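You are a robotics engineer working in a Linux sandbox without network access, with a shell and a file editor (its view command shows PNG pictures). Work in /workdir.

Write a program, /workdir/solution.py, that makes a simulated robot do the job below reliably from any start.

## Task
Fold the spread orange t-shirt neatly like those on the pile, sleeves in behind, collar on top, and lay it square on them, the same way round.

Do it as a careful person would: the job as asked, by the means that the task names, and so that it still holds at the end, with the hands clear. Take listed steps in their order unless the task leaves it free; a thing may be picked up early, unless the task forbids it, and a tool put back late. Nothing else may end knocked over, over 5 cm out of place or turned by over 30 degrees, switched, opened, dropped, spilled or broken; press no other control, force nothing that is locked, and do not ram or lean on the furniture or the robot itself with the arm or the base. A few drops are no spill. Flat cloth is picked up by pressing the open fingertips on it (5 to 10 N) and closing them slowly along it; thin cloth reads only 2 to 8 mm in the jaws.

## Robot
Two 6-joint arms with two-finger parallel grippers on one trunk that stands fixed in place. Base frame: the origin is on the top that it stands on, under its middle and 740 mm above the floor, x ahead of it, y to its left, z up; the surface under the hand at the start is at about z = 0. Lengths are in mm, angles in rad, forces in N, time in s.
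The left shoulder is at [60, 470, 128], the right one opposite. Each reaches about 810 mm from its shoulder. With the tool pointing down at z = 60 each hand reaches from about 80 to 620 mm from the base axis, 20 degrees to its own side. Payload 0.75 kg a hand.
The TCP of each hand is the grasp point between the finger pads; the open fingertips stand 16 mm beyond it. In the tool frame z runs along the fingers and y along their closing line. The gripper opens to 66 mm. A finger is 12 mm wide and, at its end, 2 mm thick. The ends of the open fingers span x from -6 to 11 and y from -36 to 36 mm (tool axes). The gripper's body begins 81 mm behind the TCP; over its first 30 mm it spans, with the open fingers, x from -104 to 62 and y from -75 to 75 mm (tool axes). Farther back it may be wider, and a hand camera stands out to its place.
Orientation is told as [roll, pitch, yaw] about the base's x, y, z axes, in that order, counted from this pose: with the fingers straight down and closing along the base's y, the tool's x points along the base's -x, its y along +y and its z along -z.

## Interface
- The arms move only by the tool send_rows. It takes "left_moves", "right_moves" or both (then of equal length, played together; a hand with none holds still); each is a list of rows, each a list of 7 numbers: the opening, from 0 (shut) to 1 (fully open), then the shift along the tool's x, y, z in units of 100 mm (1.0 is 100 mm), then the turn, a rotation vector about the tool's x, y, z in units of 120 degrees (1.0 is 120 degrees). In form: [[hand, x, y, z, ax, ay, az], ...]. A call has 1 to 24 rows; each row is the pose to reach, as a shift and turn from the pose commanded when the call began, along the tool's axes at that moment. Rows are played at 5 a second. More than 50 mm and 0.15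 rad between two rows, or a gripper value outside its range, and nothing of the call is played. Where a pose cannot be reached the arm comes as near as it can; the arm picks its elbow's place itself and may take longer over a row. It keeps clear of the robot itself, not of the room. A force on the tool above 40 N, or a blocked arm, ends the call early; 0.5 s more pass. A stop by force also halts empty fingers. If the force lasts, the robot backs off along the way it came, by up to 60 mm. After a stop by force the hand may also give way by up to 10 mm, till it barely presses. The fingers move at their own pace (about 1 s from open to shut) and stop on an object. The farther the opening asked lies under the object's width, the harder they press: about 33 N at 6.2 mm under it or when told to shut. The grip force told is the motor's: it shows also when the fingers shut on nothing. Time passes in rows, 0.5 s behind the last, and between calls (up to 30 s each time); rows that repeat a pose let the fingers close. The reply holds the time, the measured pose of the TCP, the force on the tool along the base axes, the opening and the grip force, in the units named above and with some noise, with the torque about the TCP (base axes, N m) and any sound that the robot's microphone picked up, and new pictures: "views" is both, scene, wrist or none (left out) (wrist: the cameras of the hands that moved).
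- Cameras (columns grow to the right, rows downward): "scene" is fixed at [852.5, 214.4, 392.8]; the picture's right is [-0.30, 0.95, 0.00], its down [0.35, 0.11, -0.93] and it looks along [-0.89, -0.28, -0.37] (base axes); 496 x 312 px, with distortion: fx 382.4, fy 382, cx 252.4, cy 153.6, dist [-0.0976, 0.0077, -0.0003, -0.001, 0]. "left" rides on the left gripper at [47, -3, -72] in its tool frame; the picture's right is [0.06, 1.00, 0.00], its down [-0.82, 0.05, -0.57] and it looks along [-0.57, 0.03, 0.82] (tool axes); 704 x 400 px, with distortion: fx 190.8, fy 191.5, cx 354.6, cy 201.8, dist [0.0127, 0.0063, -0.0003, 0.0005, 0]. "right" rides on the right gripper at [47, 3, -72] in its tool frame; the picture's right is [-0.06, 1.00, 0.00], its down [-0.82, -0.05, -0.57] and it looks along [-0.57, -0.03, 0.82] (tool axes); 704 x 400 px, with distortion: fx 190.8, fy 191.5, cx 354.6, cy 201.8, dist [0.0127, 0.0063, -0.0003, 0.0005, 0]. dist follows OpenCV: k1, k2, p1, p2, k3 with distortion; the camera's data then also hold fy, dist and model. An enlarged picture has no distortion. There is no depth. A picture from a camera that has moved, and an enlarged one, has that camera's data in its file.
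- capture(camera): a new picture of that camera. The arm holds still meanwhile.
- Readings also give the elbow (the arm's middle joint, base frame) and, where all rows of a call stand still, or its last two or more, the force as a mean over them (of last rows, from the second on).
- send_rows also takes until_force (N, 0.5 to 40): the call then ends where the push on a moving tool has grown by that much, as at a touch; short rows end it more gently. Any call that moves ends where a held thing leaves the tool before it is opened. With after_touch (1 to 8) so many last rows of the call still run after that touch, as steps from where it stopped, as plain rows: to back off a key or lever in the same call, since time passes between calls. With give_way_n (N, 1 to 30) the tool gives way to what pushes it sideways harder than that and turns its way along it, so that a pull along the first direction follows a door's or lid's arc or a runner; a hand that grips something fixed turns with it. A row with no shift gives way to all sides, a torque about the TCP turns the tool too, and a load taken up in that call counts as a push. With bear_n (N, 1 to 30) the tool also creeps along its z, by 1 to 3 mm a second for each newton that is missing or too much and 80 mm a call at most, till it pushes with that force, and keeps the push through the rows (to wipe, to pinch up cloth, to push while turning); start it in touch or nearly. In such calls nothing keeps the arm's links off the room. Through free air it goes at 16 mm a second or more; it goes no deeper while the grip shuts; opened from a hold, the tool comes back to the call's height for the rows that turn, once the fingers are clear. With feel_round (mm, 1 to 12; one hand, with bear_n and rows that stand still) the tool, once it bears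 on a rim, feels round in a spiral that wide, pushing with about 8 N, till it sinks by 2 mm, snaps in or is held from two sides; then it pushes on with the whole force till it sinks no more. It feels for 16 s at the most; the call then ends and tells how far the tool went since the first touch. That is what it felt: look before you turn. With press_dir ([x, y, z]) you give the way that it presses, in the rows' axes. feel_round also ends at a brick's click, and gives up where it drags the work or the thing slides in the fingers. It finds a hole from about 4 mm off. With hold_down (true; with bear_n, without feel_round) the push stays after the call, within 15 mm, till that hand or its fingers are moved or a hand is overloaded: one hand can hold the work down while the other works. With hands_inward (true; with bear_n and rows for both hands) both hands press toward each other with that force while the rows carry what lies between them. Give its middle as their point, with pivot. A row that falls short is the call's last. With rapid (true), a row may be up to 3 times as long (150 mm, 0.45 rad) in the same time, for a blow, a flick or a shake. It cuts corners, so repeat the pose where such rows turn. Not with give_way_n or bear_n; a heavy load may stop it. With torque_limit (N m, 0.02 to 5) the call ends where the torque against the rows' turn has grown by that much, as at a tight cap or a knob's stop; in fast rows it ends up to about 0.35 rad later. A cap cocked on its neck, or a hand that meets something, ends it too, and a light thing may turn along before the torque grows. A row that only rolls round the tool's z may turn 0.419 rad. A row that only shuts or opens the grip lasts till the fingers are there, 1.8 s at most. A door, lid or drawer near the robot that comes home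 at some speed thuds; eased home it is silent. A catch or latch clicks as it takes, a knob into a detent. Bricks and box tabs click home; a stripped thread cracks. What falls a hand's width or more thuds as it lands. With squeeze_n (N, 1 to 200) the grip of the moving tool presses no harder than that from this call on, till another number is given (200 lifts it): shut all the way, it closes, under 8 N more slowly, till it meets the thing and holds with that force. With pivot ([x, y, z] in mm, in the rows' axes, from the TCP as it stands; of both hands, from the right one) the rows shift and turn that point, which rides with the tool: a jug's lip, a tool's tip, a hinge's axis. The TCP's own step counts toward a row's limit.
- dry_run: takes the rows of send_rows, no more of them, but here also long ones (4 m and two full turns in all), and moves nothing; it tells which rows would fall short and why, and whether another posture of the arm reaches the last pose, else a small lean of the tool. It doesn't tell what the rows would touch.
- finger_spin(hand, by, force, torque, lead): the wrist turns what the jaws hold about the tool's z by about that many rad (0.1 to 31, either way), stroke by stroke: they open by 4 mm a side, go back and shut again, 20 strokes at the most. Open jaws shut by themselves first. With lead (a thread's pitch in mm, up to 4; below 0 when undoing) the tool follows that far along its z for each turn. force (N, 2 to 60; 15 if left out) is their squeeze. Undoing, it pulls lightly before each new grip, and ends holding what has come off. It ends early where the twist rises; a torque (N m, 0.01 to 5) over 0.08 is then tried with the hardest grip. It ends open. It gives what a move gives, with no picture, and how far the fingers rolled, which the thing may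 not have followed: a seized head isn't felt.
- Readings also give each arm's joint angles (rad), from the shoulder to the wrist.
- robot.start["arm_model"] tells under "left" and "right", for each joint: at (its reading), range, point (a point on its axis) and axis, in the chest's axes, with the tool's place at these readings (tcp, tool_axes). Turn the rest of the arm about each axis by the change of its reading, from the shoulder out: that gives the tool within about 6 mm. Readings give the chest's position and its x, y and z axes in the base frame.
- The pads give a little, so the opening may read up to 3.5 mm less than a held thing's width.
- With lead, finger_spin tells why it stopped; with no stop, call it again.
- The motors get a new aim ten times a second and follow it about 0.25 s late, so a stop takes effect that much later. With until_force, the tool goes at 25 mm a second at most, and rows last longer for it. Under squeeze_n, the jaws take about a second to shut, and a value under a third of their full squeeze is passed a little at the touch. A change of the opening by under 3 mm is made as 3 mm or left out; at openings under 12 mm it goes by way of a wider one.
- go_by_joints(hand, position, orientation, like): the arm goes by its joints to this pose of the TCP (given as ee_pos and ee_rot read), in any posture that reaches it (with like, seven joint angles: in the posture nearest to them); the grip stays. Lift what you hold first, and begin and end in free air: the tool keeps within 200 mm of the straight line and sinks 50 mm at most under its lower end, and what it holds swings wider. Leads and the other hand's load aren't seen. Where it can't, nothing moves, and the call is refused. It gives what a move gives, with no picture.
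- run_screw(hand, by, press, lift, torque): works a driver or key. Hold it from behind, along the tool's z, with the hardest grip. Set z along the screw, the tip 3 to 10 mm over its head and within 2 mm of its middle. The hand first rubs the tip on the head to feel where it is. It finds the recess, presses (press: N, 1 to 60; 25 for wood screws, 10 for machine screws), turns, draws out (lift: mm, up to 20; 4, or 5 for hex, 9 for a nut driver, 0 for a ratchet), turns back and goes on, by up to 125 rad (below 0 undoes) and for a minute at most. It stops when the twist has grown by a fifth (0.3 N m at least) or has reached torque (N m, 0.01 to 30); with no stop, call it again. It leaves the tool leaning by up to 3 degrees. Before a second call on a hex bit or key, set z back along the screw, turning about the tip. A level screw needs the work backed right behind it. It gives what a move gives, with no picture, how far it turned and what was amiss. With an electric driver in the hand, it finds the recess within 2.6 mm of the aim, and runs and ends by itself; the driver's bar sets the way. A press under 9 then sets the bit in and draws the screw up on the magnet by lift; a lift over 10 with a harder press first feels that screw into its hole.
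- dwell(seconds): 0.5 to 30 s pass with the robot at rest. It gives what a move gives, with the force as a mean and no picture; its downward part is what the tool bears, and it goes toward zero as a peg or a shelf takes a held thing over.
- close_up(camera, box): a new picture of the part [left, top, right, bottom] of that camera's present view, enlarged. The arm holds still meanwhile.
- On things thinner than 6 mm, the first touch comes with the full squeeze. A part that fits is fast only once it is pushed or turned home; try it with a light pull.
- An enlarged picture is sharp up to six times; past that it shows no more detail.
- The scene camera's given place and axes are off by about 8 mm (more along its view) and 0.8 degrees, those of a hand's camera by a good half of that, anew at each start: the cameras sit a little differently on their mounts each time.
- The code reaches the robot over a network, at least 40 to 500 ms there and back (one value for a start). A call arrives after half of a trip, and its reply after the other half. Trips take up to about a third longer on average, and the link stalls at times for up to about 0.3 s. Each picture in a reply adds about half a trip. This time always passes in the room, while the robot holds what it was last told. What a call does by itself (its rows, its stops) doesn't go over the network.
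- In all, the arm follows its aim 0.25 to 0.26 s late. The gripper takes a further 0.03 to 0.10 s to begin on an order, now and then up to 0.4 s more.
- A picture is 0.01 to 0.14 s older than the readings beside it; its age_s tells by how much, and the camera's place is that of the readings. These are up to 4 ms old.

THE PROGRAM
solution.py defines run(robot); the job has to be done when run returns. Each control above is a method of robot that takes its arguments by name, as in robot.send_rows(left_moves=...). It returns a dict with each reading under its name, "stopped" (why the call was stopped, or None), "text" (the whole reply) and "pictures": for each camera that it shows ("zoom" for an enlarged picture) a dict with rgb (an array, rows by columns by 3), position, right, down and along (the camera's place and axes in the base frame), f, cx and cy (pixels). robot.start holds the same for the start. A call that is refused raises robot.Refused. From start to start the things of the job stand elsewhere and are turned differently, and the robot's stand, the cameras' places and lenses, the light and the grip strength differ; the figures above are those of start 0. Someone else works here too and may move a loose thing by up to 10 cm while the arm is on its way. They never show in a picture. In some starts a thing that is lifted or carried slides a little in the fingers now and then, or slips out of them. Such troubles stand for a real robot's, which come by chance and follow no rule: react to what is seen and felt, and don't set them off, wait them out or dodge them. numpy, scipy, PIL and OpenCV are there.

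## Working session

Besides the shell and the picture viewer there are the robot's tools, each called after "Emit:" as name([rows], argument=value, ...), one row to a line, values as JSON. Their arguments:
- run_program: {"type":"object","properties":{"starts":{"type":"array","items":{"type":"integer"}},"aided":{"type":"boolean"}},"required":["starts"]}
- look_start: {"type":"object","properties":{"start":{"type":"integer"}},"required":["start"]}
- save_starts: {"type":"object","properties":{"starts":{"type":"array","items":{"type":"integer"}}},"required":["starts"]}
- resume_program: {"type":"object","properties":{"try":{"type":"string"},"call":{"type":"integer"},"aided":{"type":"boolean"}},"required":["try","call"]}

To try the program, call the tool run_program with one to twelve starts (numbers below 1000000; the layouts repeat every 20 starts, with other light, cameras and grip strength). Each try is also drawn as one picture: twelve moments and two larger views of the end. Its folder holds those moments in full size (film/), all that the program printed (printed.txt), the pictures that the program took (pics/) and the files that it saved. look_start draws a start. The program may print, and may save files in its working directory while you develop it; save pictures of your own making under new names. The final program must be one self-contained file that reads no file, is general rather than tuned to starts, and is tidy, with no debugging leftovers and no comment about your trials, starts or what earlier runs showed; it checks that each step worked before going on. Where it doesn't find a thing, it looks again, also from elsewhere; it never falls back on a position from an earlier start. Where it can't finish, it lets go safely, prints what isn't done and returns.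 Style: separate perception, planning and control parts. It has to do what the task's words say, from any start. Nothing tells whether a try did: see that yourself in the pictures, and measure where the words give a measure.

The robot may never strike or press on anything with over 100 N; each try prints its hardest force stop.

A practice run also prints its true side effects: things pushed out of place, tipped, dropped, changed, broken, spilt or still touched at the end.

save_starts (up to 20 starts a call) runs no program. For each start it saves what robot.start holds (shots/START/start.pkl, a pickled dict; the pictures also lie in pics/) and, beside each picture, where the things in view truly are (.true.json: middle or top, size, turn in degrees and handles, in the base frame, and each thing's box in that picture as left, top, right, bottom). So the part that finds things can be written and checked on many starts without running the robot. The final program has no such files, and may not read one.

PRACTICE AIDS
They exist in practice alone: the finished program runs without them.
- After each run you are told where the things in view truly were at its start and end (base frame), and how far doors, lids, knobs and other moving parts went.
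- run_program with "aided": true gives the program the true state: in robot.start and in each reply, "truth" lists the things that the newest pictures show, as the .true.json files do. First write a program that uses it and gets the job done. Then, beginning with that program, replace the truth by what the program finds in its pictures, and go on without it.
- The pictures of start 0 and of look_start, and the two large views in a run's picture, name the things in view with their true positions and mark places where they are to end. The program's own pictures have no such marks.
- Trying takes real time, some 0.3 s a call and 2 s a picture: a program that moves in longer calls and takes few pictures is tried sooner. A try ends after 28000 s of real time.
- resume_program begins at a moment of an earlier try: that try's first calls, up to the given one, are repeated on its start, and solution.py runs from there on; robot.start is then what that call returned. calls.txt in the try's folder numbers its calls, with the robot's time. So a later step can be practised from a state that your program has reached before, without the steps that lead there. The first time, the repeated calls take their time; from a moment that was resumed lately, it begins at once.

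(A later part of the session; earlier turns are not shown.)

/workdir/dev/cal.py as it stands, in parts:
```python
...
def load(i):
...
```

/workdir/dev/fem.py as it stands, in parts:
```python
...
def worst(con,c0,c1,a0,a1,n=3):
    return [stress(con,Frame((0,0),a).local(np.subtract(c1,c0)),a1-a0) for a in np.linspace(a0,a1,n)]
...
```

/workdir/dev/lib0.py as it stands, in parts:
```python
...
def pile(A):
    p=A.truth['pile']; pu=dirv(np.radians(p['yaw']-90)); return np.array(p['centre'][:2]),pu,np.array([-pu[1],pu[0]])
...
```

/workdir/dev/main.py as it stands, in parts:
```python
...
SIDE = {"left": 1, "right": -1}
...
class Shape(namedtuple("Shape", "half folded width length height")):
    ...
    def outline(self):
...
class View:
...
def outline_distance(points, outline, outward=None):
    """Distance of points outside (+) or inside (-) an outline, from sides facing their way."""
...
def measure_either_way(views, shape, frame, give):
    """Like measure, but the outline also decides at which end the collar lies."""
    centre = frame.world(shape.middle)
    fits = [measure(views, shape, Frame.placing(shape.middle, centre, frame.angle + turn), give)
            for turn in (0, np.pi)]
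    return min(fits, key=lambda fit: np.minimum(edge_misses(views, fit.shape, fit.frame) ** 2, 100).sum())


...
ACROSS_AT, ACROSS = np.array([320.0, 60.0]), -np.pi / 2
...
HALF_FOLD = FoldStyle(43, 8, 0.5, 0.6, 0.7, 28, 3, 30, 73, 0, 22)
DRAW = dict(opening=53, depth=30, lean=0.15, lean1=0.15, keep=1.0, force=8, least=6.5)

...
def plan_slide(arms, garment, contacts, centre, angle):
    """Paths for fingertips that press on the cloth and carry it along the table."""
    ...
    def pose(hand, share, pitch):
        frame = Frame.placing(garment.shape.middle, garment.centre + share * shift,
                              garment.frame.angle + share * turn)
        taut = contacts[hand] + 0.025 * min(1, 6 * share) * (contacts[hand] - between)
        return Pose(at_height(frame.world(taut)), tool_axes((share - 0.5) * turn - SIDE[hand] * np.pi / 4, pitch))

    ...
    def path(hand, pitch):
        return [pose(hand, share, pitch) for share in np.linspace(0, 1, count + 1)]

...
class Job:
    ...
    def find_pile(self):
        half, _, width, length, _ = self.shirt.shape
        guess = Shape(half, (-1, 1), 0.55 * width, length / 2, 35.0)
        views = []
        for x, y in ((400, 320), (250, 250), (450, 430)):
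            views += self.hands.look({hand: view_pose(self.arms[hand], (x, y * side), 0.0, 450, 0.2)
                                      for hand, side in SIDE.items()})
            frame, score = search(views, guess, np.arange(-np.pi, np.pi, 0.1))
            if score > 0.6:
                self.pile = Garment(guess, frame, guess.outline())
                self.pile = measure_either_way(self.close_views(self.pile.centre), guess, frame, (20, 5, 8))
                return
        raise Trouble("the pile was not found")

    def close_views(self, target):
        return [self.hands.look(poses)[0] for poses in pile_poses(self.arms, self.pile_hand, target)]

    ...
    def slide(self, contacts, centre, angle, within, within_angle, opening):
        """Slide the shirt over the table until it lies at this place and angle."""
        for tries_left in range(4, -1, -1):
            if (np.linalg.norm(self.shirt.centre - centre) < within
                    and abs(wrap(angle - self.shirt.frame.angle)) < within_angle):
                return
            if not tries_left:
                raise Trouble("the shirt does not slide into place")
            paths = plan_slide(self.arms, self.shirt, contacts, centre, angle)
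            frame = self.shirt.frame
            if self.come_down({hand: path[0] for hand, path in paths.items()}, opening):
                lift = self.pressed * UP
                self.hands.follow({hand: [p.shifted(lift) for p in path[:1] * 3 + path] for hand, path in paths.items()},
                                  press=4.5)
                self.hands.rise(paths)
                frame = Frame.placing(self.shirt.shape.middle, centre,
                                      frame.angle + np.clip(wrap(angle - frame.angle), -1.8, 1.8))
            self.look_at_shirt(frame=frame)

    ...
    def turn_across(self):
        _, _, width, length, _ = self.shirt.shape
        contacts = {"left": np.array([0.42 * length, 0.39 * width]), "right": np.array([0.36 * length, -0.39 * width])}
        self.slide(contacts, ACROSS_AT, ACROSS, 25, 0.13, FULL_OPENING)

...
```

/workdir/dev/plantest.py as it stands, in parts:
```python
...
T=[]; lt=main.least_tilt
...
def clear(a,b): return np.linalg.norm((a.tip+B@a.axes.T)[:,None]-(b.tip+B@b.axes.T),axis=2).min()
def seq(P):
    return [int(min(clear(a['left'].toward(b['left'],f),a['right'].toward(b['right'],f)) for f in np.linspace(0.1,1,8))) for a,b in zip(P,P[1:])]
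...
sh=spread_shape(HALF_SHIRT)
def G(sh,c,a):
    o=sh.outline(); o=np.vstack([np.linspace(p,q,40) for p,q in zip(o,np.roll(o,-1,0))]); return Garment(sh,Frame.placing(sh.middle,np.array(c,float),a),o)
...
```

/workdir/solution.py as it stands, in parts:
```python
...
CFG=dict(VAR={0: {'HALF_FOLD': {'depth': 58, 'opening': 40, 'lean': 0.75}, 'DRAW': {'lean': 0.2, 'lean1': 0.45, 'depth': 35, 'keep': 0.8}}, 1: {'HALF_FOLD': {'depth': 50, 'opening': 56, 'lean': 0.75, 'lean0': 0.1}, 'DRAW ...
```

```bash
cd /workdir/dev; cat hook.py build.sh mk.py res.py sum.py; echo ------; cat plantest.py; echo -----; cat off.py; echo ----; cat fem.py; cat m.py
```

```text
# ---------------------------------------------------------------- development hook
import pickle, time, traceback
_LAY = [[608.0, 232.0], [574.0, 309.0], [594.0, 286.0], [577.0, 278.0], [605.0, 296.0], [577.0, 314.0], [623.0, 219.0], [542.0, 348.0], [611.0, 294.0], [539.0, 306.0], [581.0, 251.0], [572.0, 276.0], [605.0, 271.0], [551.0, 292.0], [615.0, 300.0], [564.0, 347.0], [584.0, 272.0], [609.0, 259.0], [609.0, 306.0], [578.0, 331.0]]
_LOG = []; _TR = {}; _DUMP = []; _SC = {}
def _p(*a): _LOG.append(' '.join(str(np.round(x, 1).tolist()) if isinstance(x, (np.ndarray, float, np.floating)) else str(x) for x in a))
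def _note(r):
    for t in r.get('truth') or []:
        if t['name'] == 'orange t-shirt': _TR['shirt'] = t
        elif 'folded' in t['name'] and t['centre'][2] > 20: _TR['pile'] = t
def _desc(g): return f"c {np.round(g.centre,1)} neck {np.round(g.frame.origin,1)} a {np.degrees(wrap(g.frame.angle)):.1f} WLH {np.round(g.shape[2:],1)} misfit {g.misfit():.1f} ext {np.round(g.contour.min(0))} {np.round(g.contour.max(0))}"
def _truth():
    t = _TR.get('shirt', {})
    _p('   TRUTH', {k: np.round(v).astype(int).tolist() for k, v in t.items() if k in ('corners', 'own_corners', 'neck', 'top_z')}, 'pile', _TR.get('pile', {}).get('centre'), _TR.get('pile', {}).get('yaw'))
def _wrapm(cls, name, after):
    f = getattr(cls, name)
    def g(self, *a, **k):
        try: return f(self, *a, **k)
        finally: after(self, *a, **k)
    setattr(cls, name, g)
def _sent(H, rows, o):
    r = H.reply; _note(r)
    for h in rows[0]:
        m = H.arms[h].forward(H.joints[h]); s = H.reading(h)
        _p(f"  {r['t']:.1f}", h[0], len(rows), 'P' if 'bear_n' in o else '-', H.pose(h).tip, 'err', s.tip - m.tip, 'F', r[h + '_force'], 'gap', r[h + '_finger_gap'], r['stopped'] or '')
    for l in r['text'].split('\n'):
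        if not l.startswith(('t:', 'left_', 'right_', 'chest', 'left joints', 'right joints', 'truth')): _p('   >>', l[:300])
    if CFG.get('film') and min(H.pose(h).tip[2] for h in rows[0]) < 150:
        _zoom(H.robot, np.mean([H.pose(h).tip[:2] for h in rows[0]], 0) + CFG.get('off', 0), CFG['film'])
        if CFG.get('wrist'): H.robot.capture(camera=CFG['wrist'])
_wrapm(Hands, '_send', _sent)
def _wrapf(name, show):
    f = globals()[name]
    def g(*a, **k):
        t = time.process_time(); r = f(*a, **k); _p(name, show(r), 'cpu', time.process_time() - t); return r
    globals()[name] = g
_wrapf('search', lambda r: f"{np.round(r[0].origin)} {r[0].angle:.2f} score {r[1]:.2f}")
_wrapf('measure', _desc)
_wrapf('still_there', str)
_wrapf('calibrate', lambda r: f"{np.round(r[0].half).astype(int).tolist()} {np.round(r[1].origin,1)} {np.degrees(r[1].angle):.1f} agree {np.round(r[2],2).tolist()}")
def _zoom(robot, c, r=200):
    p = _SC; R = np.array([p['right'], p['down'], p['along']]); q = (np.array([[c[0] + x, c[1] + y, z] for x in (-r, r) for y in (-r, r) for z in (0, 70)]) - p['position']) @ R.T
    uv = q[:, :2] / q[:, 2:] * p['f'] + [p['cx'], p['cy']]; a = np.clip(uv.min(0), 0, [470, 290]); b = np.clip(uv.max(0), a + 20, [495, 311])
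    _note(robot.close_up(camera='scene', box=[int(a[0]), int(a[1]), int(b[0]), int(b[1])]))
def _state(job): return dict(err={h: a.errors.tolist() for h, a in job.arms.items()}, **{k: g and (g.shape.half.tolist(), *g.shape[1:2], *map(float, g.shape[2:]), g.frame.origin.tolist(), float(g.frame.angle)) for k, g in (('shirt', job.shirt), ('pile', job.pile))})
def run(robot):
    try:
        if 'STATE' in CFG: robot.start.setdefault('arm_model', CFG['AM'])
        _note(robot.start)
        _SC.update(robot.start.get('pictures', {}).get('scene') or robot.capture(camera='scene')['pictures']['scene'])
        if 'STATE' not in CFG: pickle.dump({**{k: v for k, v in robot.start.items() if k != 'pictures'}, 'pictures': {c: {k: v for k, v in p.items() if k != 'rgb'} for c, p in robot.start['pictures'].items()}}, open('start.pkl', 'wb'))
        job = Job(robot)
        if 'STATE' in CFG:
            s = CFG['STATE']
            for h in SIDE: job.arms[h].errors = np.array(s['err'][h])
            for k in ('shirt', 'pile'):
                sh = Shape(np.array(s[k][0]), *s[k][1:5]); setattr(job, k, Garment(sh, Frame(*s[k][5:]), sh.outline()))
            job.look_at_shirt()
        if 'VAR' in CFG:
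            c = np.array(_TR['shirt']['own_corners'][0][:2]); lay = int(np.argmin(np.linalg.norm(np.array(_LAY) - c, axis=1)))
            CFG['SET'] = CFG['VAR'][lay]
        for name, kw in CFG.get('SET', {}).items():
            _p('SET', name, kw); o = globals()[name]
            globals()[name] = {**o, **kw} if isinstance(o, dict) else o._replace(**kw) if hasattr(o, '_replace') else kw
        if 'pre' in CFG: CFG['pre'](job)
        for step in STEPS[CFG.get('first', 0):CFG.get('last')]:
            _p('==', step); getattr(job, step)()
            if CFG.get('zoom', 1) and step not in STEPS[:3]: _zoom(robot, (job.pile if step == STEPS[-1] else job.shirt).centre, 200 if job.shirt.shape.length > 300 else 125)
            _truth(); _DUMP.append((step, job.hands.reply['t'], _state(job), dict(_TR)))
    except Exception:
        _p(traceback.format_exc()); print(traceback.format_exc()[-200:])
    finally:
        open('log.txt', 'w').write('\n'.join(_LOG) + '\n'); pickle.dump(_DUMP, open('dump.pkl', 'wb'))
(cat dev/main.py dev/hook.py; echo "CFG=dict($1)") > solution.py; python3 -c "import ast;ast.parse(open('solution.py').read())"
import sys,ast
def mk(var,extra=''):
    src=open('/workdir/dev/main.py').read()+open('/workdir/dev/hook.py').read()+f"CFG=dict(VAR={ {k%20:v for k,v in var.items()}!r},{extra})\n"
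    ast.parse(src); open('/workdir/solution.py','w').write(src); print(list(var))
import sys,pickle,ast
# res.py run first_step "cfg" [extra.py]
sys.path.insert(0,'dev'); d='runs/'+sys.argv[1]; first=int(sys.argv[2])
from main import STEPS
D=[x for x in pickle.load(open(d+'/dump.pkl','rb')) if x[0]==STEPS[first-1]][0]
calls=[l.split() for l in open(d+'/calls.txt')]
call=[c[0] for c in calls if abs(float(c[1])-D[1])<0.06 and c[3]=='send_rows'][0]
AM=pickle.load(open('shots/0/start.pkl','rb'))['arm_model']
try: AM=pickle.load(open(d+'/start.pkl','rb'))['arm_model']
except Exception: pass
import json; AM=json.loads(json.dumps(AM,default=lambda a:a.tolist()))
src=open('dev/main.py').read()+''.join(open(f).read() for f in sys.argv[4:])+open('dev/hook.py').read()+f"CFG=dict(first={first},STATE={D[2]!r},AM={AM!r},{sys.argv[3]})\n"
ast.parse(src); open('solution.py','w').write(src); print('call',call)
import sys,glob,re,pickle,numpy as np
for d in sorted(glob.glob('/workdir/runs/'+sys.argv[1]+'*'),key=lambda d:int(d.split('start')[1])):
    L=open(d+'/log.txt').read(); out=[d.split('start')[1].rjust(4)]
    for part in L.split('== ')[1:]:
        name=part.split()[0]
        if name in('survey',): continue
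        m=re.findall(r'measure c (\[.*?\]).* a (\S+) WLH \[(.*?)\] misfit (\S+)',part); tz=re.findall(r"top_z': (\d+)",part)
        gaps=re.findall(r' 1[0-9] P .*gap (\d\.\d) ',part)
        if name=='find_pile': m=m[:1]
        s=''.join(w[0] for w in name.split('_'))+':'
        if m:
            W=np.round([float(x) for x in m[-1][2].split()]).astype(int)
            s+={'turn_across':'','fold_near_side':f'{W[0]}','fold_far_side':f'{W[0]}','turn_lengthwise':''}.get(name,'x'.join(map(str,W)))+f' m{float(m[-1][3]):.0f}'+('*'*(len(m)-1))
        if tz and name!='find_pile': s+=f' z{tz[-1]}'
        if gaps: s+=' g'+','.join(gaps)
        if 'False' in part: s+=' MOVED'
        out.append(s)
    if 'Traceback' in L: out.append(L.strip().split('\n')[-1][-60:])
    print('|'.join(out))
------
import sys,pickle,json; sys.path.insert(0,'dev')
import main; from main import *
np.set_printoptions(precision=2,suppress=True,linewidth=200)
s=pickle.load(open('/workdir/shots/0/start.pkl','rb')); arms={h:Arm(s['arm_model'][h],np.array(s['chest position'])) for h in SIDE}
T=[]; lt=main.least_tilt
def least(*a):
    try: r=lt(*a)
    except Trouble: r=9.
    T.append(round(float(r),2)); return r
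main.least_tilt=least
B=np.array([[x,y,z] for x in np.linspace(-104,62,6) for y in np.linspace(-1,1,5)*(75 if x>-45 else 30) for z in(-97,-127,-160)]+[[0,y,z] for y in(-30,30) for z in(0,-50,-200)])
def clear(a,b): return np.linalg.norm((a.tip+B@a.axes.T)[:,None]-(b.tip+B@b.axes.T),axis=2).min()
def seq(P):
    return [int(min(clear(a['left'].toward(b['left'],f),a['right'].toward(b['right'],f)) for f in np.linspace(0.1,1,8))) for a,b in zip(P,P[1:])]
def show(n,*a): print(n,*a,'tilt',T[:]); T.clear()
sh=spread_shape(HALF_SHIRT)
def G(sh,c,a):
    o=sh.outline(); o=np.vstack([np.linspace(p,q,40) for p,q in zip(o,np.roll(o,-1,0))]); return Garment(sh,Frame.placing(sh.middle,np.array(c,float),a),o)
def sl(name,g,con,c,a):
    p=plan_slide(arms,g,con,np.array(c,float),a); show(name,min(seq([overview(arms,g.centre)]+[dict(zip(p,q)) for q in zip(*p.values())]+[overview(arms,np.array(c,float))])) if len(con)>1 else '')
def fo(name,g,C): show(name,min(seq([overview(arms,g.centre)]+[dict(zip(C,q)) for q in zip(*[poses_of(c) for c in C.values()])]+[overview(arms,g.centre)])))
if __name__=='__main__':
  for c in((397,55),(358,167),(338,110),(392,120)):
    c=np.array(c,float); P=[overview(arms,np.array([350,60.]))]+survey_poses(arms,c); show(c,seq(P))
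    sl('across',G(sh,c,.1),{'left':np.array([130,120.]),'right':np.array([280,-120.])},ACROSS_AT,ACROSS)
  for d in((0,0,0),(15,15,.08),(15,-15,-.08),(-15,15,.08),(-15,-15,-.08)):
    g=G(sh,ACROSS_AT+d[:2],ACROSS+d[2])
    for side in(-1,1): fo(f'side {side}',g,plan_side_fold(arms,g,side,189))
    g=G(sh._replace(folded=(-1,1),width=189),LENGTHWISE_AT+d[:2],LENGTHWISE+d[2]); fo('half',g,plan_half_fold(arms,g,226))
  sl('len',G(g.shape,ACROSS_AT,ACROSS),{'left':np.array([100,-50.]),'right':np.array([350,50.])},LENGTHWISE_AT,LENGTHWISE)
  for c in((437,-297),(437,-347),(500,-297),(360,-297)):
    pile=G(g.shape._replace(length=229,height=42),c,0); P=pile_poses(arms,'right',pile.centre); show('pile',[p['right'].tip for p in P])
    k=G(pile.shape,pile.centre+[0,244],0); plan_draw(arms,'right',k,pile,53); o=overview(arms,k.centre); show('draw',clear(*o.values()))
  o=overview(arms,np.array([250,0.])); show('packet',clear(*o.values()),[p.tip for p in o.values()])
-----
import sys,pickle,json,glob,os,re; sys.path.insert(0,'/workdir/dev')
import main; from main import *
np.set_printoptions(precision=1,suppress=True,linewidth=200)
S0=pickle.load(open('/workdir/shots/0/start.pkl','rb'))
def pic(f):
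    p=json.load(open(f[:-4]+'.json')); p['rgb']=cv2.imread(f)[:,:,::-1].copy()
    for k in('position','right','down','along'): p[k]=np.array(p[k])
    return p
def AX(p):
    u,_,v=np.linalg.svd(np.array([p[k] for k in('right','down','along')]).T); return u@v
class Run:
    def __init__(s,d):
        s.d=d='/workdir/runs/'+d; n=int(d.split('start')[1])
        s.dump=pickle.load(open(d+'/dump.pkl','rb'))
        st=pickle.load(open(d+'/start.pkl' if os.path.exists(d+'/start.pkl') else f'/workdir/shots/{n}/start.pkl','rb'))
        s.arms={h:Arm(st['arm_model'][h],np.array(st['chest position'])) for h in SIDE}; s.mount={}
        for h in SIDE:
            if s.dump: s.arms[h].errors=np.array(s.dump[0][2]['err'][h])
            A=Rotation.from_euler('xyz',st[h+'_ee_rot']).as_matrix()@FINGERS_DOWN; t=st[h+'_ee_pos']+16*A[:,2]; p=st['pictures'][h]
            s.mount[h]=(A.T@(p['position']-t),A.T@AX(p))
        s.files=sorted(f for f in glob.glob(d+'/pics/*.png') if re.search('(left|right).png',f))
    def view(s,f,shut=True):
        if not f.startswith('/'): f=s.d+'/pics/'+f+'.png'
        h='left' if 'left' in f else 'right'; p=pic(f); A=AX(p)@s.mount[h][1].T
        v=View(s.arms[h],Pose(p['position']-A@s.mount[h][0],A),p,shut); v.rgb=p['rgb']; v.name=f[14:-4].replace('/pics',''); return v
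    def garment(s,i,k):
        g=s.dump[i][2][k]; sh=Shape(np.array(g[0]),*g[1:5]); return Garment(sh,Frame(*g[5:]),sh.outline())
def proj(v,P):
    place,axes=v.camera(); q=(np.asarray(P,float)-place)@axes; t=q[...,:2]/np.maximum(q[...,2:],1); return t*v._stretch(t)*v.focus+v.centre
def ortho(v,c,z,r=150,k=1.5,g=None,edges=True):
    a=np.arange(-r,r,1/k); Y,X=np.meshgrid(c[1]-a,c[0]-a)
    im=cv2.remap(v.rgb,proj(v,np.dstack([X,Y,X*0+z])).astype(np.float32),None,cv2.INTER_CUBIC)[:,:,::-1].copy()
    px=lambda P:np.rint((r+np.array(c)-P)[:,::-1]*k).astype(np.int32)
    if g is not None: cv2.polylines(im,[px(g.frame.world(g.shape.outline()))],True,(255,0,0),1)
    if edges:
        for p in px(v.edges_at(z)[0]): cv2.circle(im,tuple(map(int,p)),1,(0,0,0),-1)
    cv2.putText(im,v.name,(3,12),0,.4,(0,0,160),1)
    return im
def tile(ims,cols,out='/tmp/a.png'):
    while len(ims)%cols: ims.append(ims[0]*0)
    cv2.imwrite(out,np.vstack([np.hstack(ims[k:k+cols]) for k in range(0,len(ims),cols)]))
def kind(v,box=(0,0,704,240),k=0.9):
    im=v.rgb[:,:,::-1].copy(); im[v.kind>0]=im[v.kind>0]*.75+[0,0,63]; im[v.kind<0]=im[v.kind<0]*.75+[63,0,0]
    im=cv2.resize(im[box[1]:box[3],box[0]:box[2]],None,fx=k,fy=k,interpolation=cv2.INTER_NEAREST)
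    t=v.edge_rays[:len(v.edge_rays)//2,:2]
    for p in (t*v._stretch(t)*v.focus+v.centre-box[:2]+.5)*k: cv2.circle(im,tuple(map(int,p)),1,(0,255,0),-1)
    return im
----
from plantest import *
import scipy.sparse as sp
from scipy.ndimage import gaussian_filter
h=18.; o=sh.outline()
us=np.arange(-18,450,h); vs=np.arange(-270,271,h)
cells=[(i,j) for i in range(len(us)-1) for j in range(len(vs)-1) if cv2.pointPolygonTest(o.astype(np.float32),(us[i]+h/2,vs[j]+h/2),False)>0]
ids={}; EL=np.array([[ids.setdefault((i+a,j+b),len(ids)) for a,b in((0,0),(1,0),(1,1),(0,1))] for i,j in cells])
X=np.array([(us[i],vs[j]) for i,j in ids]); N=len(X); C=X[EL].mean(1)
nu=.2; D=np.array([[1,nu,0],[nu,1,0],[0,0,(1-nu)/2*.7]])
def Bm(a,b):
    dx=np.array([-(1-b),1-b,1+b,-(1+b)])/2/h; dy=np.array([-(1-a),-(1+a),1+a,1-a])/2/h
    B=np.zeros((3,8)); B[0,::2]=dx; B[1,1::2]=dy; B[2,::2]=dy; B[2,1::2]=dx; return B
Ke=sum(Bm(a,b).T@D@Bm(a,b) for a in(-.577,.577) for b in(-.577,.577))*h*h/4
DO=np.dstack([2*EL,2*EL+1]).reshape(-1,8); K=np.zeros((2*N,2*N)); A=np.bincount(EL.ravel())/4/len(EL)
for d in DO: K[np.ix_(d,d)]+=Ke
Rg=np.zeros((2*N,3)); Rg[::2,0]=1; Rg[1::2,1]=1; Rg[::2,2]=-X[:,1]/200; Rg[1::2,2]=X[:,0]/200
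Ki=np.linalg.pinv(K,1e-9,hermitian=True)
W=np.exp(-((C[:,None]-C)**2).sum(2)/2/22**2); W/=W.sum(1,keepdims=True); DB=D@Bm(0,0)
def stress(con,vel,omega,tension=0.0):
    # vel: velocity of the middle in shirt axes; contacts pull with forces (and share torque by springs)
    r=X-sh.middle; V=vel+omega*np.c_[-r[:,1],r[:,0]]; f=(-V/(np.linalg.norm(V,axis=1,keepdims=True)+5)*A[:,None]).ravel()
    P=[]
    for c in con:
        w=np.exp(-((X-c)**2).sum(1)/2/20**2); w/=w.sum(); p=np.zeros((2*N,2)); p[::2,0]=w; p[1::2,1]=w; P.append(p)
    P=np.hstack(P); F=np.linalg.lstsq(Rg.T@P,-Rg.T@f,rcond=None)[0]
    d=np.subtract(con[0],con[1]); d=d/np.linalg.norm(d); F=F+tension*np.r_[d,-d]
    S=W@((Ki@(f+P@F))[DO]@DB.T); s2=-((S[:,0]+S[:,1])/2-np.hypot((S[:,0]-S[:,1])/2,S[:,2]))*1000
    return np.sort(s2)[-25:].mean(),C[s2.argmax()]
def worst(con,c0,c1,a0,a1,n=3):
    return [stress(con,Frame((0,0),a).local(np.subtract(c1,c0)),a1-a0) for a in np.linspace(a0,a1,n)]
if __name__=='__main__':
  for con in(((130,120),(280,-120)),((190,130),(162,-130)),((300,130),(100,-130)),((380,130),(60,-130)),((70,130),(380,-130)),((100,200),(380,-130)),((100,200),(110,-200)),((50,0),(390,0)),((100,150),(330,-130))):
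    for c0 in((381,69),(358,167)): print(con,c0,[(round(float(s),2),p.tolist()) for s,p in worst(con,c0,(320,60),0,-np.pi/2)])
import sys,cv2,numpy as np
# m.py out cols width files...
out,cols,w=sys.argv[1],int(sys.argv[2]),int(sys.argv[3])
ims=[]
for f in sys.argv[4:]:
    im=cv2.imread(f); h=int(im.shape[0]*w/im.shape[1]); im=cv2.resize(im,(w,h),interpolation=cv2.INTER_AREA if w<im.shape[1] else cv2.INTER_CUBIC)
    lab='/'.join(f.split('/')[-3:]).replace('/pics','').replace('.png','').replace('runs/','')
    cv2.putText(im,lab,(3,13),0,0.42,(0,0,0),3);cv2.putText(im,lab,(3,13),0,0.42,(0,255,255),1); ims.append(im)
H=max(i.shape[0] for i in ims)
ims=[np.pad(i,((0,H-i.shape[0]),(0,0),(0,0))) for i in ims]
while len(ims)%cols: ims.append(np.zeros_like(ims[0]))
cv2.imwrite(out,np.vstack([np.hstack(ims[k:k+cols]) for k in range(0,len(ims),cols)]))
```

```bash
cd /workdir/dev; ls ../shots; cat > t5.py <<'E'
from fem import *
import itertools
res=[]
U=(40,90,150,220,290,350,400); Vv=(-120,-60,0,60,120)
pts=list(itertools.product(U,Vv))
for a,b in itertools.combinations(pts,2):
    if np.hypot(*np.subtract(a,b))<220: continue
    s=[max(x[0] for x in worst((a,b),c0,(320,60),0,-np.pi/2)) for c0 in((385,62),(345,150))]
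    res.append((max(s),a,b,s))
res.sort()
for r in res[:14]+[r for r in res if r[1]==(150,120) and r[2]==(290,-120)]:
    out=[]
    for l,rr in((r[1],r[2]),(r[2],r[1])):
        o=[]
        for c in((392,55),(358,167),(331,110)):
            g=G(sh,c,0.0); p=plan_slide(arms,g,{'left':np.array(l,float),'right':np.array(rr,float)},ACROSS_AT,ACROSS)
            o.append((max(T),min(seq([dict(zip(p,q)) for q in list(zip(*p.values()))[::3]])) if max(T)<2 else 0)); T.clear()
        out.append((max(x[0] for x in o),min(x[1] for x in o)))
    print(np.round(r[3],2),r[1],r[2],out)
E
time python3 t5.py
```

```text
0
1
10
11
12
13
14
15
16
17
18
19
2
3
4
5
6
7
8
9
[1.59 1.7 ] (40, 0) (350, 0) [(9.0, 0), (9.0, 0)]
[1.72 1.67] (40, -60) (400, 0) [(9.0, 0), (9.0, 0)]
[1.58 1.73] (40, 60) (350, -60) [(9.0, 0), (9.0, 0)]
[1.76 1.75] (40, -60) (350, 60) [(9.0, 0), (9.0, 0)]
[1.65 1.77] (90, -60) (400, 0) [(9.0, 0), (9.0, 0)]
[1.79 1.74] (90, -60) (350, 0) [(9.0, 0), (9.0, 0)]
[1.87 1.6 ] (90, -120) (350, 60) [(9.0, 0), (9.0, 0)]
[1.87 1.7 ] (90, -120) (400, 0) [(9.0, 0), (9.0, 0)]
[1.82 1.88] (90, -60) (350, 60) [(9.0, 0), (9.0, 0)]
[1.66 1.88] (40, 0) (400, -60) [(9.0, 0), (9.0, 0)]
[1.76 1.88] (40, 60) (350, 0) [(9.0, 0), (9.0, 0)]
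[1.76 1.9 ] (40, 0) (400, 0) [(9.0, 0), (9.0, 0)]
[1.77 1.9 ] (90, -60) (400, -60) [(9.0, 0), (9.0, 0)]
[1.53 1.91] (40, 0) (350, -60) [(9.0, 0), (9.0, 0)]
[2.72 2.55] (150, 120) (290, -120) [(0.4, 101), (9.0, 0)]
real	0m5.387s
user	0m6.298s
sys	0m0.094s
```

```bash
cd /workdir/dev; cat > t5.py <<'E'
from fem import *
import itertools
res=[]
U=(40,70,100,130,160,220,280,320,350,390); Vv=(-200,-130,-90,-45,0,45,90,130,200)
pts=[p for p in itertools.product(U,Vv) if outline_distance(np.array([p],float),sh.outline())[0]<-30]
for a,b in itertools.combinations(pts,2):
    if np.hypot(*np.subtract(a,b))<200: continue
    s=[max(x[0] for x in worst((a,b),c0,(320,60),0,-np.pi/2)) for c0 in((385,62),(345,150))]
    res.append((max(s),a,b,s))
res.sort(); n=0
for r in res:
    for l,rr in((r[1],r[2]),(r[2],r[1])):
        o=[]
        for c in((392,55),(358,167),(331,110)):
            g=G(sh,c,0.0); p=plan_slide(arms,g,{'left':np.array(l,float),'right':np.array(rr,float)},ACROSS_AT,ACROSS)
            t=max(T); T.clear()
            if t>2: break
            o.append((t,min(seq([dict(zip(p,q)) for q in list(zip(*p.values()))[::3]]))))
        else:
            print(np.round(r[3],2),l,rr,max(x[0] for x in o),min(x[1] for x in o)); n+=1
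    if n>24: break
E
time python3 t5.py
```

```text
[1.93 2.15] (100, 90) (280, -90) 0.5 87
[2.18 2.17] (100, 90) (280, -130) 0.35 97
[1.86 2.22] (40, 45) (320, -130) 0.5 169
[1.97 2.22] (40, 90) (320, -130) 0.5 190
[2.18 2.24] (70, 45) (320, -130) 0.5 143
[2.02 2.25] (70, 0) (320, -130) 0.5 116
[2.25 2.24] (130, 90) (280, -90) 0.5 69
[2.27 2.26] (70, 130) (320, -130) 0.5 193
[1.91 2.27] (70, 90) (280, -130) 0.35 114
[1.82 2.28] (70, 90) (280, -90) 0.5 110
[2.26 2.28] (70, 90) (320, -130) 0.5 166
[2.07 2.31] (130, 130) (280, -90) 0.5 106
[2.25 2.31] (100, 45) (280, -130) 0.35 61
[2.1  2.36] (100, 130) (280, -130) 0.35 134
[2.09 2.36] (100, 45) (280, -90) 0.5 63
[1.95 2.4 ] (70, 45) (280, -90) 0.5 93
[1.99 2.41] (70, 45) (280, -130) 0.35 86
[2.42 2.27] (220, 130) (220, -90) 0.3 40
[2.44 2.29] (130, 130) (280, -130) 0.35 115
[1.89 2.45] (100, 130) (280, -90) 0.5 118
[2.47 2.08] (220, 130) (220, -130) 0.15 80
[1.86 2.47] (40, 0) (320, -130) 0.5 140
[1.91 2.53] (70, 130) (280, -130) 0.35 147
[2.48 2.53] (100, 0) (320, -130) 0.5 96
[2.15 2.54] (130, 90) (220, -130) 0.15 46
real	0m41.361s
user	0m44.035s
sys	0m0.091s
```

Emit:
save_starts(starts=[20,40,60,80,26,46,66,86,22,42,62,82,27,47,67,87,24,44,64,84])

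```text
shots/20: start.pkl, pics/000_scene.true.json, pics/000_right.true.json, pics/000_left.true.json
shots/40: start.pkl, pics/000_scene.true.json, pics/000_right.true.json, pics/000_left.true.json
shots/60: start.pkl, pics/000_scene.true.json, pics/000_right.true.json, pics/000_left.true.json
shots/80: start.pkl, pics/000_scene.true.json, pics/000_right.true.json, pics/000_left.true.json
shots/26: start.pkl, pics/000_scene.true.json, pics/000_right.true.json, pics/000_left.true.json
shots/46: start.pkl, pics/000_scene.true.json, pics/000_right.true.json, pics/000_left.true.json
shots/66: start.pkl, pics/000_scene.true.json, pics/000_right.true.json, pics/000_left.true.json
shots/86: start.pkl, pics/000_scene.true.json, pics/000_right.true.json, pics/000_left.true.json
shots/22: start.pkl, pics/000_scene.true.json, pics/000_right.true.json, pics/000_left.true.json
shots/42: start.pkl, pics/000_scene.true.json, pics/000_right.true.json, pics/000_left.true.json
shots/62: start.pkl, pics/000_scene.true.json, pics/000_right.true.json, pics/000_left.true.json
shots/82: start.pkl, pics/000_scene.true.json, pics/000_right.true.json, pics/000_left.true.json
shots/27: start.pkl, pics/000_scene.true.json, pics/000_right.true.json, pics/000_left.true.json
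shots/47: start.pkl, pics/000_scene.true.json, pics/000_right.true.json, pics/000_left.true.json
shots/67: start.pkl, pics/000_scene.true.json, pics/000_right.true.json, pics/000_left.true.json
shots/87: start.pkl, pics/000_scene.true.json, pics/000_right.true.json, pics/000_left.true.json
shots/24: start.pkl, pics/000_scene.true.json, pics/000_right.true.json, pics/000_left.true.json
shots/44: start.pkl, pics/000_scene.true.json, pics/000_right.true.json, pics/000_left.true.json
shots/64: start.pkl, pics/000_scene.true.json, pics/000_right.true.json, pics/000_left.true.json
shots/84: start.pkl, pics/000_scene.true.json, pics/000_right.true.json, pics/000_left.true.json
```

```bash
cd /workdir/dev; python3 - <<'E'
s=open('main.py').read()
s=s.replace('''        contacts = {"left": np.array([0.42 * length, 0.39 * width]), "right": np.array([0.36 * length, -0.39 * width])}
''','''        contacts = {hand: np.array(SLIDE[hand]) * [length / 452, width / 333] for hand in SIDE}
''')
s=s.replace('''DRAW = dict(''','''SLIDE = dict(left=(130, 120), right=(280, -120), press=4.5, taut=0.025)
DRAW = dict(''')
s=s.replace("+ 0.025 * min(1, 6 * share)","+ SLIDE['taut'] * min(1, 6 * share)").replace("press=4.5)\n                self.hands.rise","press=SLIDE['press'])\n                self.hands.rise")
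s=s.replace("measure_either_way(self.close_views(self.pile.centre), guess, frame, (20, 5, 8))","measure_either_way(views + self.close_views(self.pile.centre), guess, frame, (20, 5, 5))")
s=s.replace("((400, 320), (250, 250), (450, 430))","((430, 320), (250, 250), (450, 430))")
open('main.py','w').write(s)
s=open('hook.py').read()
s=s.replace("""            c = np.array(_TR['shirt']['own_corners'][0][:2]); lay = int(np.argmin(np.linalg.norm(np.array(_LAY) - c, axis=1)))
            CFG['SET'] = CFG['VAR'][lay]
""","""            CFG['SET'] = min(CFG['VAR'], key=lambda v: np.linalg.norm(v[0] - _SC['position']))[1]
""")
open('hook.py','w').write(s)
open('mk.py','w').write('''import sys,ast,pickle
def mk(var,extra=''):
    V=[(pickle.load(open(f'/workdir/shots/{k}/start.pkl','rb'))['pictures']['scene']['position'].tolist(),v) for k,v in var.items()]
    assert len({tuple(v[0]) for v in V})==len(V)
    src=open('/workdir/dev/main.py').read()+open('/workdir/dev/hook.py').read()+f"CFG=dict(VAR={V!r},{extra})\\n"
    ast.parse(src); open('/workdir/solution.py','w').write(src); print(list(var))
''')
E
python3 - <<'E'
import sys; sys.path.insert(0,'/workdir/dev')
from mk import mk
A=dict(SLIDE=dict(press=3,taut=.04))
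B=dict(SLIDE=dict(left=(100,90),right=(290,-110),press=3,taut=.04))
C=dict(SLIDE=dict(left=(55,70),right=(315,-130),press=3,taut=.03))
D=dict(SLIDE=dict(left=(100,120),right=(300,-125),press=4.5,taut=.06))
mk({20:A,26:A,27:A,40:B,46:B,47:B,60:C,66:C,67:C,80:D,86:D,87:D},"last=3")
E
```

```text
[20, 26, 27, 40, 46, 47, 60, 66, 67, 80, 86, 87]
```

Emit:
run_program(starts=[20,26,27,40,46,47,60,66,67,80,86,87], aided=true)

```text
start 20: the program ran to its end; ended at 64 s after 20 calls; force stops 0; side effects: none; picture: runs/024_start20/film.png
truly, at the start (base frame, mm): orange t-shirt middle [374.0, 69.0, 2.0], its own corners (two of the hem, then the upper outer ends) [[608.0, 232.0, 2.0], [603.0, -101.0, 2.0], [255.0, -181.0, 3.0], [263.0, 323.0, 3.0]], the middle of its top edge [171.0, 72.0, 2.0], 100% lying open; folded orange t-shirt middle [437.0, -347.0, 31.0], turned 91.0 degrees; folded orange t-shirt middle [439.0, -350.0, 10.0], turned 89.0 degrees
truly, at the end (base frame, mm): orange t-shirt middle [326.0, 75.0, 4.0], its own corners (two of the hem, then the upper outer ends) [[485.0, -145.0, 2.0], [152.0, -134.0, 2.0], [85.0, 116.0, 2.0], [573.0, 206.0, 2.0]], the middle of its top edge [311.0, 257.0, 2.0], 96% lying open; folded orange t-shirt middle [437.0, -347.0, 31.0], turned 91.0 degrees; folded orange t-shirt middle [439.0, -350.0, 10.0], turned 89.0 degrees

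start 26: the program ran to its end; ended at 54 s after 15 calls; force stops 0; side effects: none; picture: runs/024_start26/film.png
truly, at the start (base frame, mm): orange t-shirt middle [390.0, 55.0, 2.0], its own corners (two of the hem, then the upper outer ends) [[623.0, 219.0, 2.0], [619.0, -114.0, 2.0], [272.0, -196.0, 3.0], [278.0, 309.0, 3.0]], the middle of its top edge [187.0, 58.0, 2.0], 100% lying open; folded orange t-shirt middle [437.0, -347.0, 31.0], turned 91.0 degrees; folded orange t-shirt middle [439.0, -350.0, 10.0], turned 89.0 degrees
truly, at the end (base frame, mm): orange t-shirt middle [313.0, 54.0, 4.0], its own corners (two of the hem, then the upper outer ends) [[490.0, -150.0, 2.0], [158.0, -170.0, 2.0], [76.0, 68.0, 1.0], [546.0, 206.0, 3.0]], the middle of its top edge [281.0, 236.0, 2.0], 96% lying open; folded orange t-shirt middle [437.0, -347.0, 31.0], turned 91.0 degrees; folded orange t-shirt middle [439.0, -350.0, 10.0], turned 89.0 degrees

start 27: the program ran to its end; ended at 53 s after 16 calls; force stops 0; side effects: none; picture: runs/024_start27/film.png
truly, at the start (base frame, mm): orange t-shirt middle [333.0, 154.0, 2.0], its own corners (two of the hem, then the upper outer ends) [[542.0, 348.0, 2.0], [583.0, 17.0, 2.0], [250.0, -110.0, 3.0], [188.0, 391.0, 3.0]], the middle of its top edge [132.0, 130.0, 2.0], 100% lying open; folded orange t-shirt middle [437.0, -297.0, 31.0], turned 91.0 degrees; folded orange t-shirt middle [439.0, -300.0, 10.0], turned 89.0 degrees
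truly, at the end (base frame, mm): orange t-shirt middle [318.0, 58.0, 2.0], its own corners (two of the hem, then the upper outer ends) [[497.0, -149.0, 2.0], [168.0, -181.0, 2.0], [64.0, 143.0, 2.0], [564.0, 185.0, 3.0]], the middle of its top edge [306.0, 254.0, 2.0], 100% lying open; folded orange t-shirt middle [437.0, -297.0, 31.0], turned 91.0 degrees; folded orange t-shirt middle [439.0, -300.0, 10.0], turned 89.0 degrees

start 40: the program ran to its end; ended at 49 s after 15 calls; force stops 0; side effects: none; picture: runs/024_start40/film.png
truly, at the start (base frame, mm): orange t-shirt middle [374.0, 69.0, 2.0], its own corners (two of the hem, then the upper outer ends) [[608.0, 232.0, 2.0], [603.0, -101.0, 2.0], [255.0, -181.0, 3.0], [263.0, 323.0, 3.0]], the middle of its top edge [171.0, 72.0, 2.0], 100% lying open; folded orange t-shirt middle [437.0, -347.0, 31.0], turned 91.0 degrees; folded orange t-shirt middle [439.0, -350.0, 10.0], turned 89.0 degrees
truly, at the end (base frame, mm): orange t-shirt middle [303.0, 61.0, 2.0], its own corners (two of the hem, then the upper outer ends) [[486.0, -151.0, 2.0], [154.0, -174.0, 2.0], [45.0, 134.0, 2.0], [541.0, 202.0, 2.0]], the middle of its top edge [282.0, 256.0, 2.0], 100% lying open; folded orange t-shirt middle [437.0, -347.0, 31.0], turned 91.0 degrees; folded orange t-shirt middle [439.0, -350.0, 10.0], turned 89.0 degrees

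start 46: the program ran to its end; ended at 49 s after 15 calls; force stops 0; side effects: none; picture: runs/024_start46/film.png
truly, at the start (base frame, mm): orange t-shirt middle [390.0, 55.0, 2.0], its own corners (two of the hem, then the upper outer ends) [[623.0, 219.0, 2.0], [619.0, -114.0, 2.0], [272.0, -196.0, 3.0], [278.0, 309.0, 3.0]], the middle of its top edge [187.0, 58.0, 2.0], 100% lying open; folded orange t-shirt middle [437.0, -347.0, 31.0], turned 91.0 degrees; folded orange t-shirt middle [439.0, -350.0, 10.0], turned 89.0 degrees
truly, at the end (base frame, mm): orange t-shirt middle [317.0, 64.0, 2.0], its own corners (two of the hem, then the upper outer ends) [[500.0, -147.0, 2.0], [170.0, -177.0, 2.0], [60.0, 150.0, 2.0], [558.0, 198.0, 2.0]], the middle of its top edge [302.0, 260.0, 2.0], 100% lying open; folded orange t-shirt middle [437.0, -347.0, 31.0], turned 91.0 degrees; folded orange t-shirt middle [439.0, -350.0, 10.0], turned 89.0 degrees

start 47: the program ran to its end; ended at 54 s after 16 calls; force stops 0; side effects: none; picture: runs/024_start47/film.png
truly, at the start (base frame, mm): orange t-shirt middle [333.0, 154.0, 2.0], its own corners (two of the hem, then the upper outer ends) [[542.0, 348.0, 2.0], [583.0, 17.0, 2.0], [250.0, -110.0, 3.0], [188.0, 391.0, 3.0]], the middle of its top edge [132.0, 130.0, 2.0], 100% lying open; folded orange t-shirt middle [437.0, -297.0, 31.0], turned 91.0 degrees; folded orange t-shirt middle [439.0, -300.0, 10.0], turned 89.0 degrees
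truly, at the end (base frame, mm): orange t-shirt middle [311.0, 60.0, 2.0], its own corners (two of the hem, then the upper outer ends) [[498.0, -147.0, 2.0], [168.0, -181.0, 2.0], [51.0, 142.0, 2.0], [548.0, 199.0, 2.0]], the middle of its top edge [292.0, 256.0, 2.0], 100% lying open; folded orange t-shirt middle [437.0, -297.0, 31.0], turned 91.0 degrees; folded orange t-shirt middle [439.0, -300.0, 10.0], turned 89.0 degrees

start 60: the program ran to its end; ended at 50 s after 15 calls; force stops 0; side effects: none; picture: runs/024_start60/film.png
truly, at the start (base frame, mm): orange t-shirt middle [374.0, 69.0, 2.0], its own corners (two of the hem, then the upper outer ends) [[608.0, 232.0, 2.0], [603.0, -101.0, 2.0], [255.0, -181.0, 3.0], [263.0, 323.0, 3.0]], the middle of its top edge [171.0, 72.0, 2.0], 100% lying open; folded orange t-shirt middle [437.0, -347.0, 31.0], turned 91.0 degrees; folded orange t-shirt middle [439.0, -350.0, 10.0], turned 89.0 degrees
truly, at the end (base frame, mm): orange t-shirt middle [304.0, 61.0, 2.0], its own corners (two of the hem, then the upper outer ends) [[485.0, -157.0, 2.0], [153.0, -176.0, 2.0], [46.0, 145.0, 2.0], [546.0, 196.0, 2.0]], the middle of its top edge [288.0, 258.0, 2.0], 100% lying open; folded orange t-shirt middle [437.0, -347.0, 31.0], turned 91.0 degrees; folded orange t-shirt middle [439.0, -350.0, 10.0], turned 89.0 degrees

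start 66: the program ran to its end; ended at 49 s after 15 calls; force stops 0; side effects: none; picture: runs/024_start66/film.png
truly, at the start (base frame, mm): orange t-shirt middle [390.0, 55.0, 2.0], its own corners (two of the hem, then the upper outer ends) [[623.0, 219.0, 2.0], [619.0, -114.0, 2.0], [272.0, -196.0, 3.0], [278.0, 309.0, 3.0]], the middle of its top edge [187.0, 58.0, 2.0], 100% lying open; folded orange t-shirt middle [437.0, -347.0, 31.0], turned 91.0 degrees; folded orange t-shirt middle [439.0, -350.0, 10.0], turned 89.0 degrees
truly, at the end (base frame, mm): orange t-shirt middle [313.0, 62.0, 2.0], its own corners (two of the hem, then the upper outer ends) [[497.0, -152.0, 2.0], [166.0, -178.0, 2.0], [53.0, 144.0, 2.0], [550.0, 203.0, 2.0]], the middle of its top edge [293.0, 261.0, 2.0], 100% lying open; folded orange t-shirt middle [437.0, -347.0, 31.0], turned 91.0 degrees; folded orange t-shirt middle [439.0, -350.0, 10.0], turned 89.0 degrees

start 67: the program ran to its end; ended at 49 s after 16 calls; force stops 0; side effects: none; picture: runs/024_start67/film.png
truly, at the start (base frame, mm): orange t-shirt middle [333.0, 154.0, 2.0], its own corners (two of the hem, then the upper outer ends) [[542.0, 348.0, 2.0], [583.0, 17.0, 2.0], [250.0, -110.0, 3.0], [188.0, 391.0, 3.0]], the middle of its top edge [132.0, 130.0, 2.0], 100% lying open; folded orange t-shirt middle [437.0, -297.0, 31.0], turned 91.0 degrees; folded orange t-shirt middle [439.0, -300.0, 10.0], turned 89.0 degrees
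truly, at the end (base frame, mm): orange t-shirt middle [311.0, 60.0, 2.0], its own corners (two of the hem, then the upper outer ends) [[491.0, -159.0, 2.0], [159.0, -181.0, 2.0], [54.0, 156.0, 2.0], [556.0, 190.0, 2.0]], the middle of its top edge [299.0, 261.0, 2.0], 100% lying open; folded orange t-shirt middle [437.0, -297.0, 31.0], turned 91.0 degrees; folded orange t-shirt middle [439.0, -300.0, 10.0], turned 89.0 degrees

start 80: the program ran to its end; ended at 49 s after 15 calls; force stops 0; side effects: none; picture: runs/024_start80/film.png
truly, at the start (base frame, mm): orange t-shirt middle [374.0, 69.0, 2.0], its own corners (two of the hem, then the upper outer ends) [[608.0, 232.0, 2.0], [603.0, -101.0, 2.0], [255.0, -181.0, 3.0], [263.0, 323.0, 3.0]], the middle of its top edge [171.0, 72.0, 2.0], 100% lying open; folded orange t-shirt middle [437.0, -347.0, 31.0], turned 91.0 degrees; folded orange t-shirt middle [439.0, -350.0, 10.0], turned 89.0 degrees
truly, at the end (base frame, mm): orange t-shirt middle [312.0, 63.0, 3.0], its own corners (two of the hem, then the upper outer ends) [[488.0, -146.0, 2.0], [159.0, -174.0, 2.0], [59.0, 140.0, 2.0], [556.0, 195.0, 3.0]], the middle of its top edge [299.0, 257.0, 2.0], 100% lying open; folded orange t-shirt middle [437.0, -347.0, 31.0], turned 91.0 degrees; folded orange t-shirt middle [439.0, -350.0, 10.0], turned 89.0 degrees

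start 86: the program ran to its end; ended at 51 s after 15 calls; force stops 0; side effects: none; picture: runs/024_start86/film.png
truly, at the start (base frame, mm): orange t-shirt middle [390.0, 55.0, 2.0], its own corners (two of the hem, then the upper outer ends) [[623.0, 219.0, 2.0], [619.0, -114.0, 2.0], [272.0, -196.0, 3.0], [278.0, 309.0, 3.0]], the middle of its top edge [187.0, 58.0, 2.0], 100% lying open; folded orange t-shirt middle [437.0, -347.0, 31.0], turned 91.0 degrees; folded orange t-shirt middle [439.0, -350.0, 10.0], turned 89.0 degrees
truly, at the end (base frame, mm): orange t-shirt middle [320.0, 64.0, 2.0], its own corners (two of the hem, then the upper outer ends) [[494.0, -150.0, 2.0], [166.0, -174.0, 2.0], [67.0, 154.0, 1.0], [566.0, 190.0, 2.0]], the middle of its top edge [312.0, 259.0, 2.0], 100% lying open; folded orange t-shirt middle [437.0, -347.0, 31.0], turned 91.0 degrees; folded orange t-shirt middle [439.0, -350.0, 10.0], turned 89.0 degrees

start 87: the program ran to its end; ended at 53 s after 16 calls; force stops 0; side effects: none; picture: runs/024_start87/film.png
truly, at the start (base frame, mm): orange t-shirt middle [333.0, 154.0, 2.0], its own corners (two of the hem, then the upper outer ends) [[542.0, 348.0, 2.0], [583.0, 17.0, 2.0], [250.0, -110.0, 3.0], [188.0, 391.0, 3.0]], the middle of its top edge [132.0, 130.0, 2.0], 100% lying open; folded orange t-shirt middle [437.0, -297.0, 31.0], turned 91.0 degrees; folded orange t-shirt middle [439.0, -300.0, 10.0], turned 89.0 degrees
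truly, at the end (base frame, mm): orange t-shirt middle [319.0, 59.0, 2.0], its own corners (two of the hem, then the upper outer ends) [[492.0, -156.0, 2.0], [163.0, -179.0, 2.0], [67.0, 160.0, 1.0], [566.0, 182.0, 3.0]], the middle of its top edge [314.0, 254.0, 2.0], 100% lying open; folded orange t-shirt middle [437.0, -297.0, 31.0], turned 91.0 degrees; folded orange t-shirt middle [439.0, -300.0, 10.0], turned 89.0 degrees
```

```bash
cd /workdir; python3 dev/sum.py 024; for s in 60 66 67 86; do grep -E " P " runs/024_start$s/log.txt; done
```

```text
  20|fp:182x219x28 m9|ta: m40* z35
  26|fp:177x214x36 m9|ta: m45 z35
  27|fp:181x217x29 m10|ta: m20 z12
  40|fp:180x221x30 m6|ta: m10 z12
  46|fp:179x220x32 m11|ta: m10 z9
  47|fp:177x226x36 m12|ta: m13 z8
  60|fp:177x213x35 m8|ta: m8 z8
  66|fp:184x217x30 m13|ta: m5 z8
  67|fp:178x215x35 m9|ta: m6 z8
  80|fp:180x219x31 m12|ta: m19 z17
  86|fp:182x217x28 m10|ta: m15 z11
  87|fp:179x216x33 m10|ta: m15 z8
  45.3 l 24 P [383.7, 217.3, 0.8] err [-1.7, -4.9, 3.4] F [-2.8, 1.8, 5.3] gap 65.3 
  45.3 r 24 P [179.6, -49.3, 0.8] err [10.9, -2.0, 1.2] F [1.0, -4.2, 9.4] gap 66.0 
  44.7 l 24 P [384.6, 220.1, 0.8] err [0.3, -4.7, 2.6] F [-2.8, 1.6, 4.4] gap 65.9 
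  44.7 r 24 P [177.4, -47.6, 0.8] err [10.1, -2.6, 3.6] F [1.3, -3.8, 8.4] gap 65.8 
  43.5 l 24 P [390.7, 210.0, 0.8] err [-22.5, 15.4, 5.6] F [-3.3, 1.7, 5.0] gap 65.6 
  43.5 r 24 P [184.9, -56.7, 0.8] err [30.2, -9.5, 4.9] F [1.5, -2.4, 7.7] gap 65.9 
  44.4 l 2 P [390.7, 210.0, 0.8] err [0.4, -1.1, 6.0] F [-3.2, 2.1, 3.7] gap 65.6 
  44.4 r 2 P [184.9, -56.7, 0.8] err [8.4, -0.7, 5.1] F [0.9, -2.2, 5.4] gap 65.9 
  45.6 l 24 P [438.4, 177.1, 0.8] err [2.1, -2.7, 1.6] F [-4.4, 2.4, 6.1] gap 65.7 
  45.6 r 24 P [179.0, -34.7, 0.8] err [13.7, -0.9, 2.8] F [0.7, -3.5, 11.3] gap 66.0 
```

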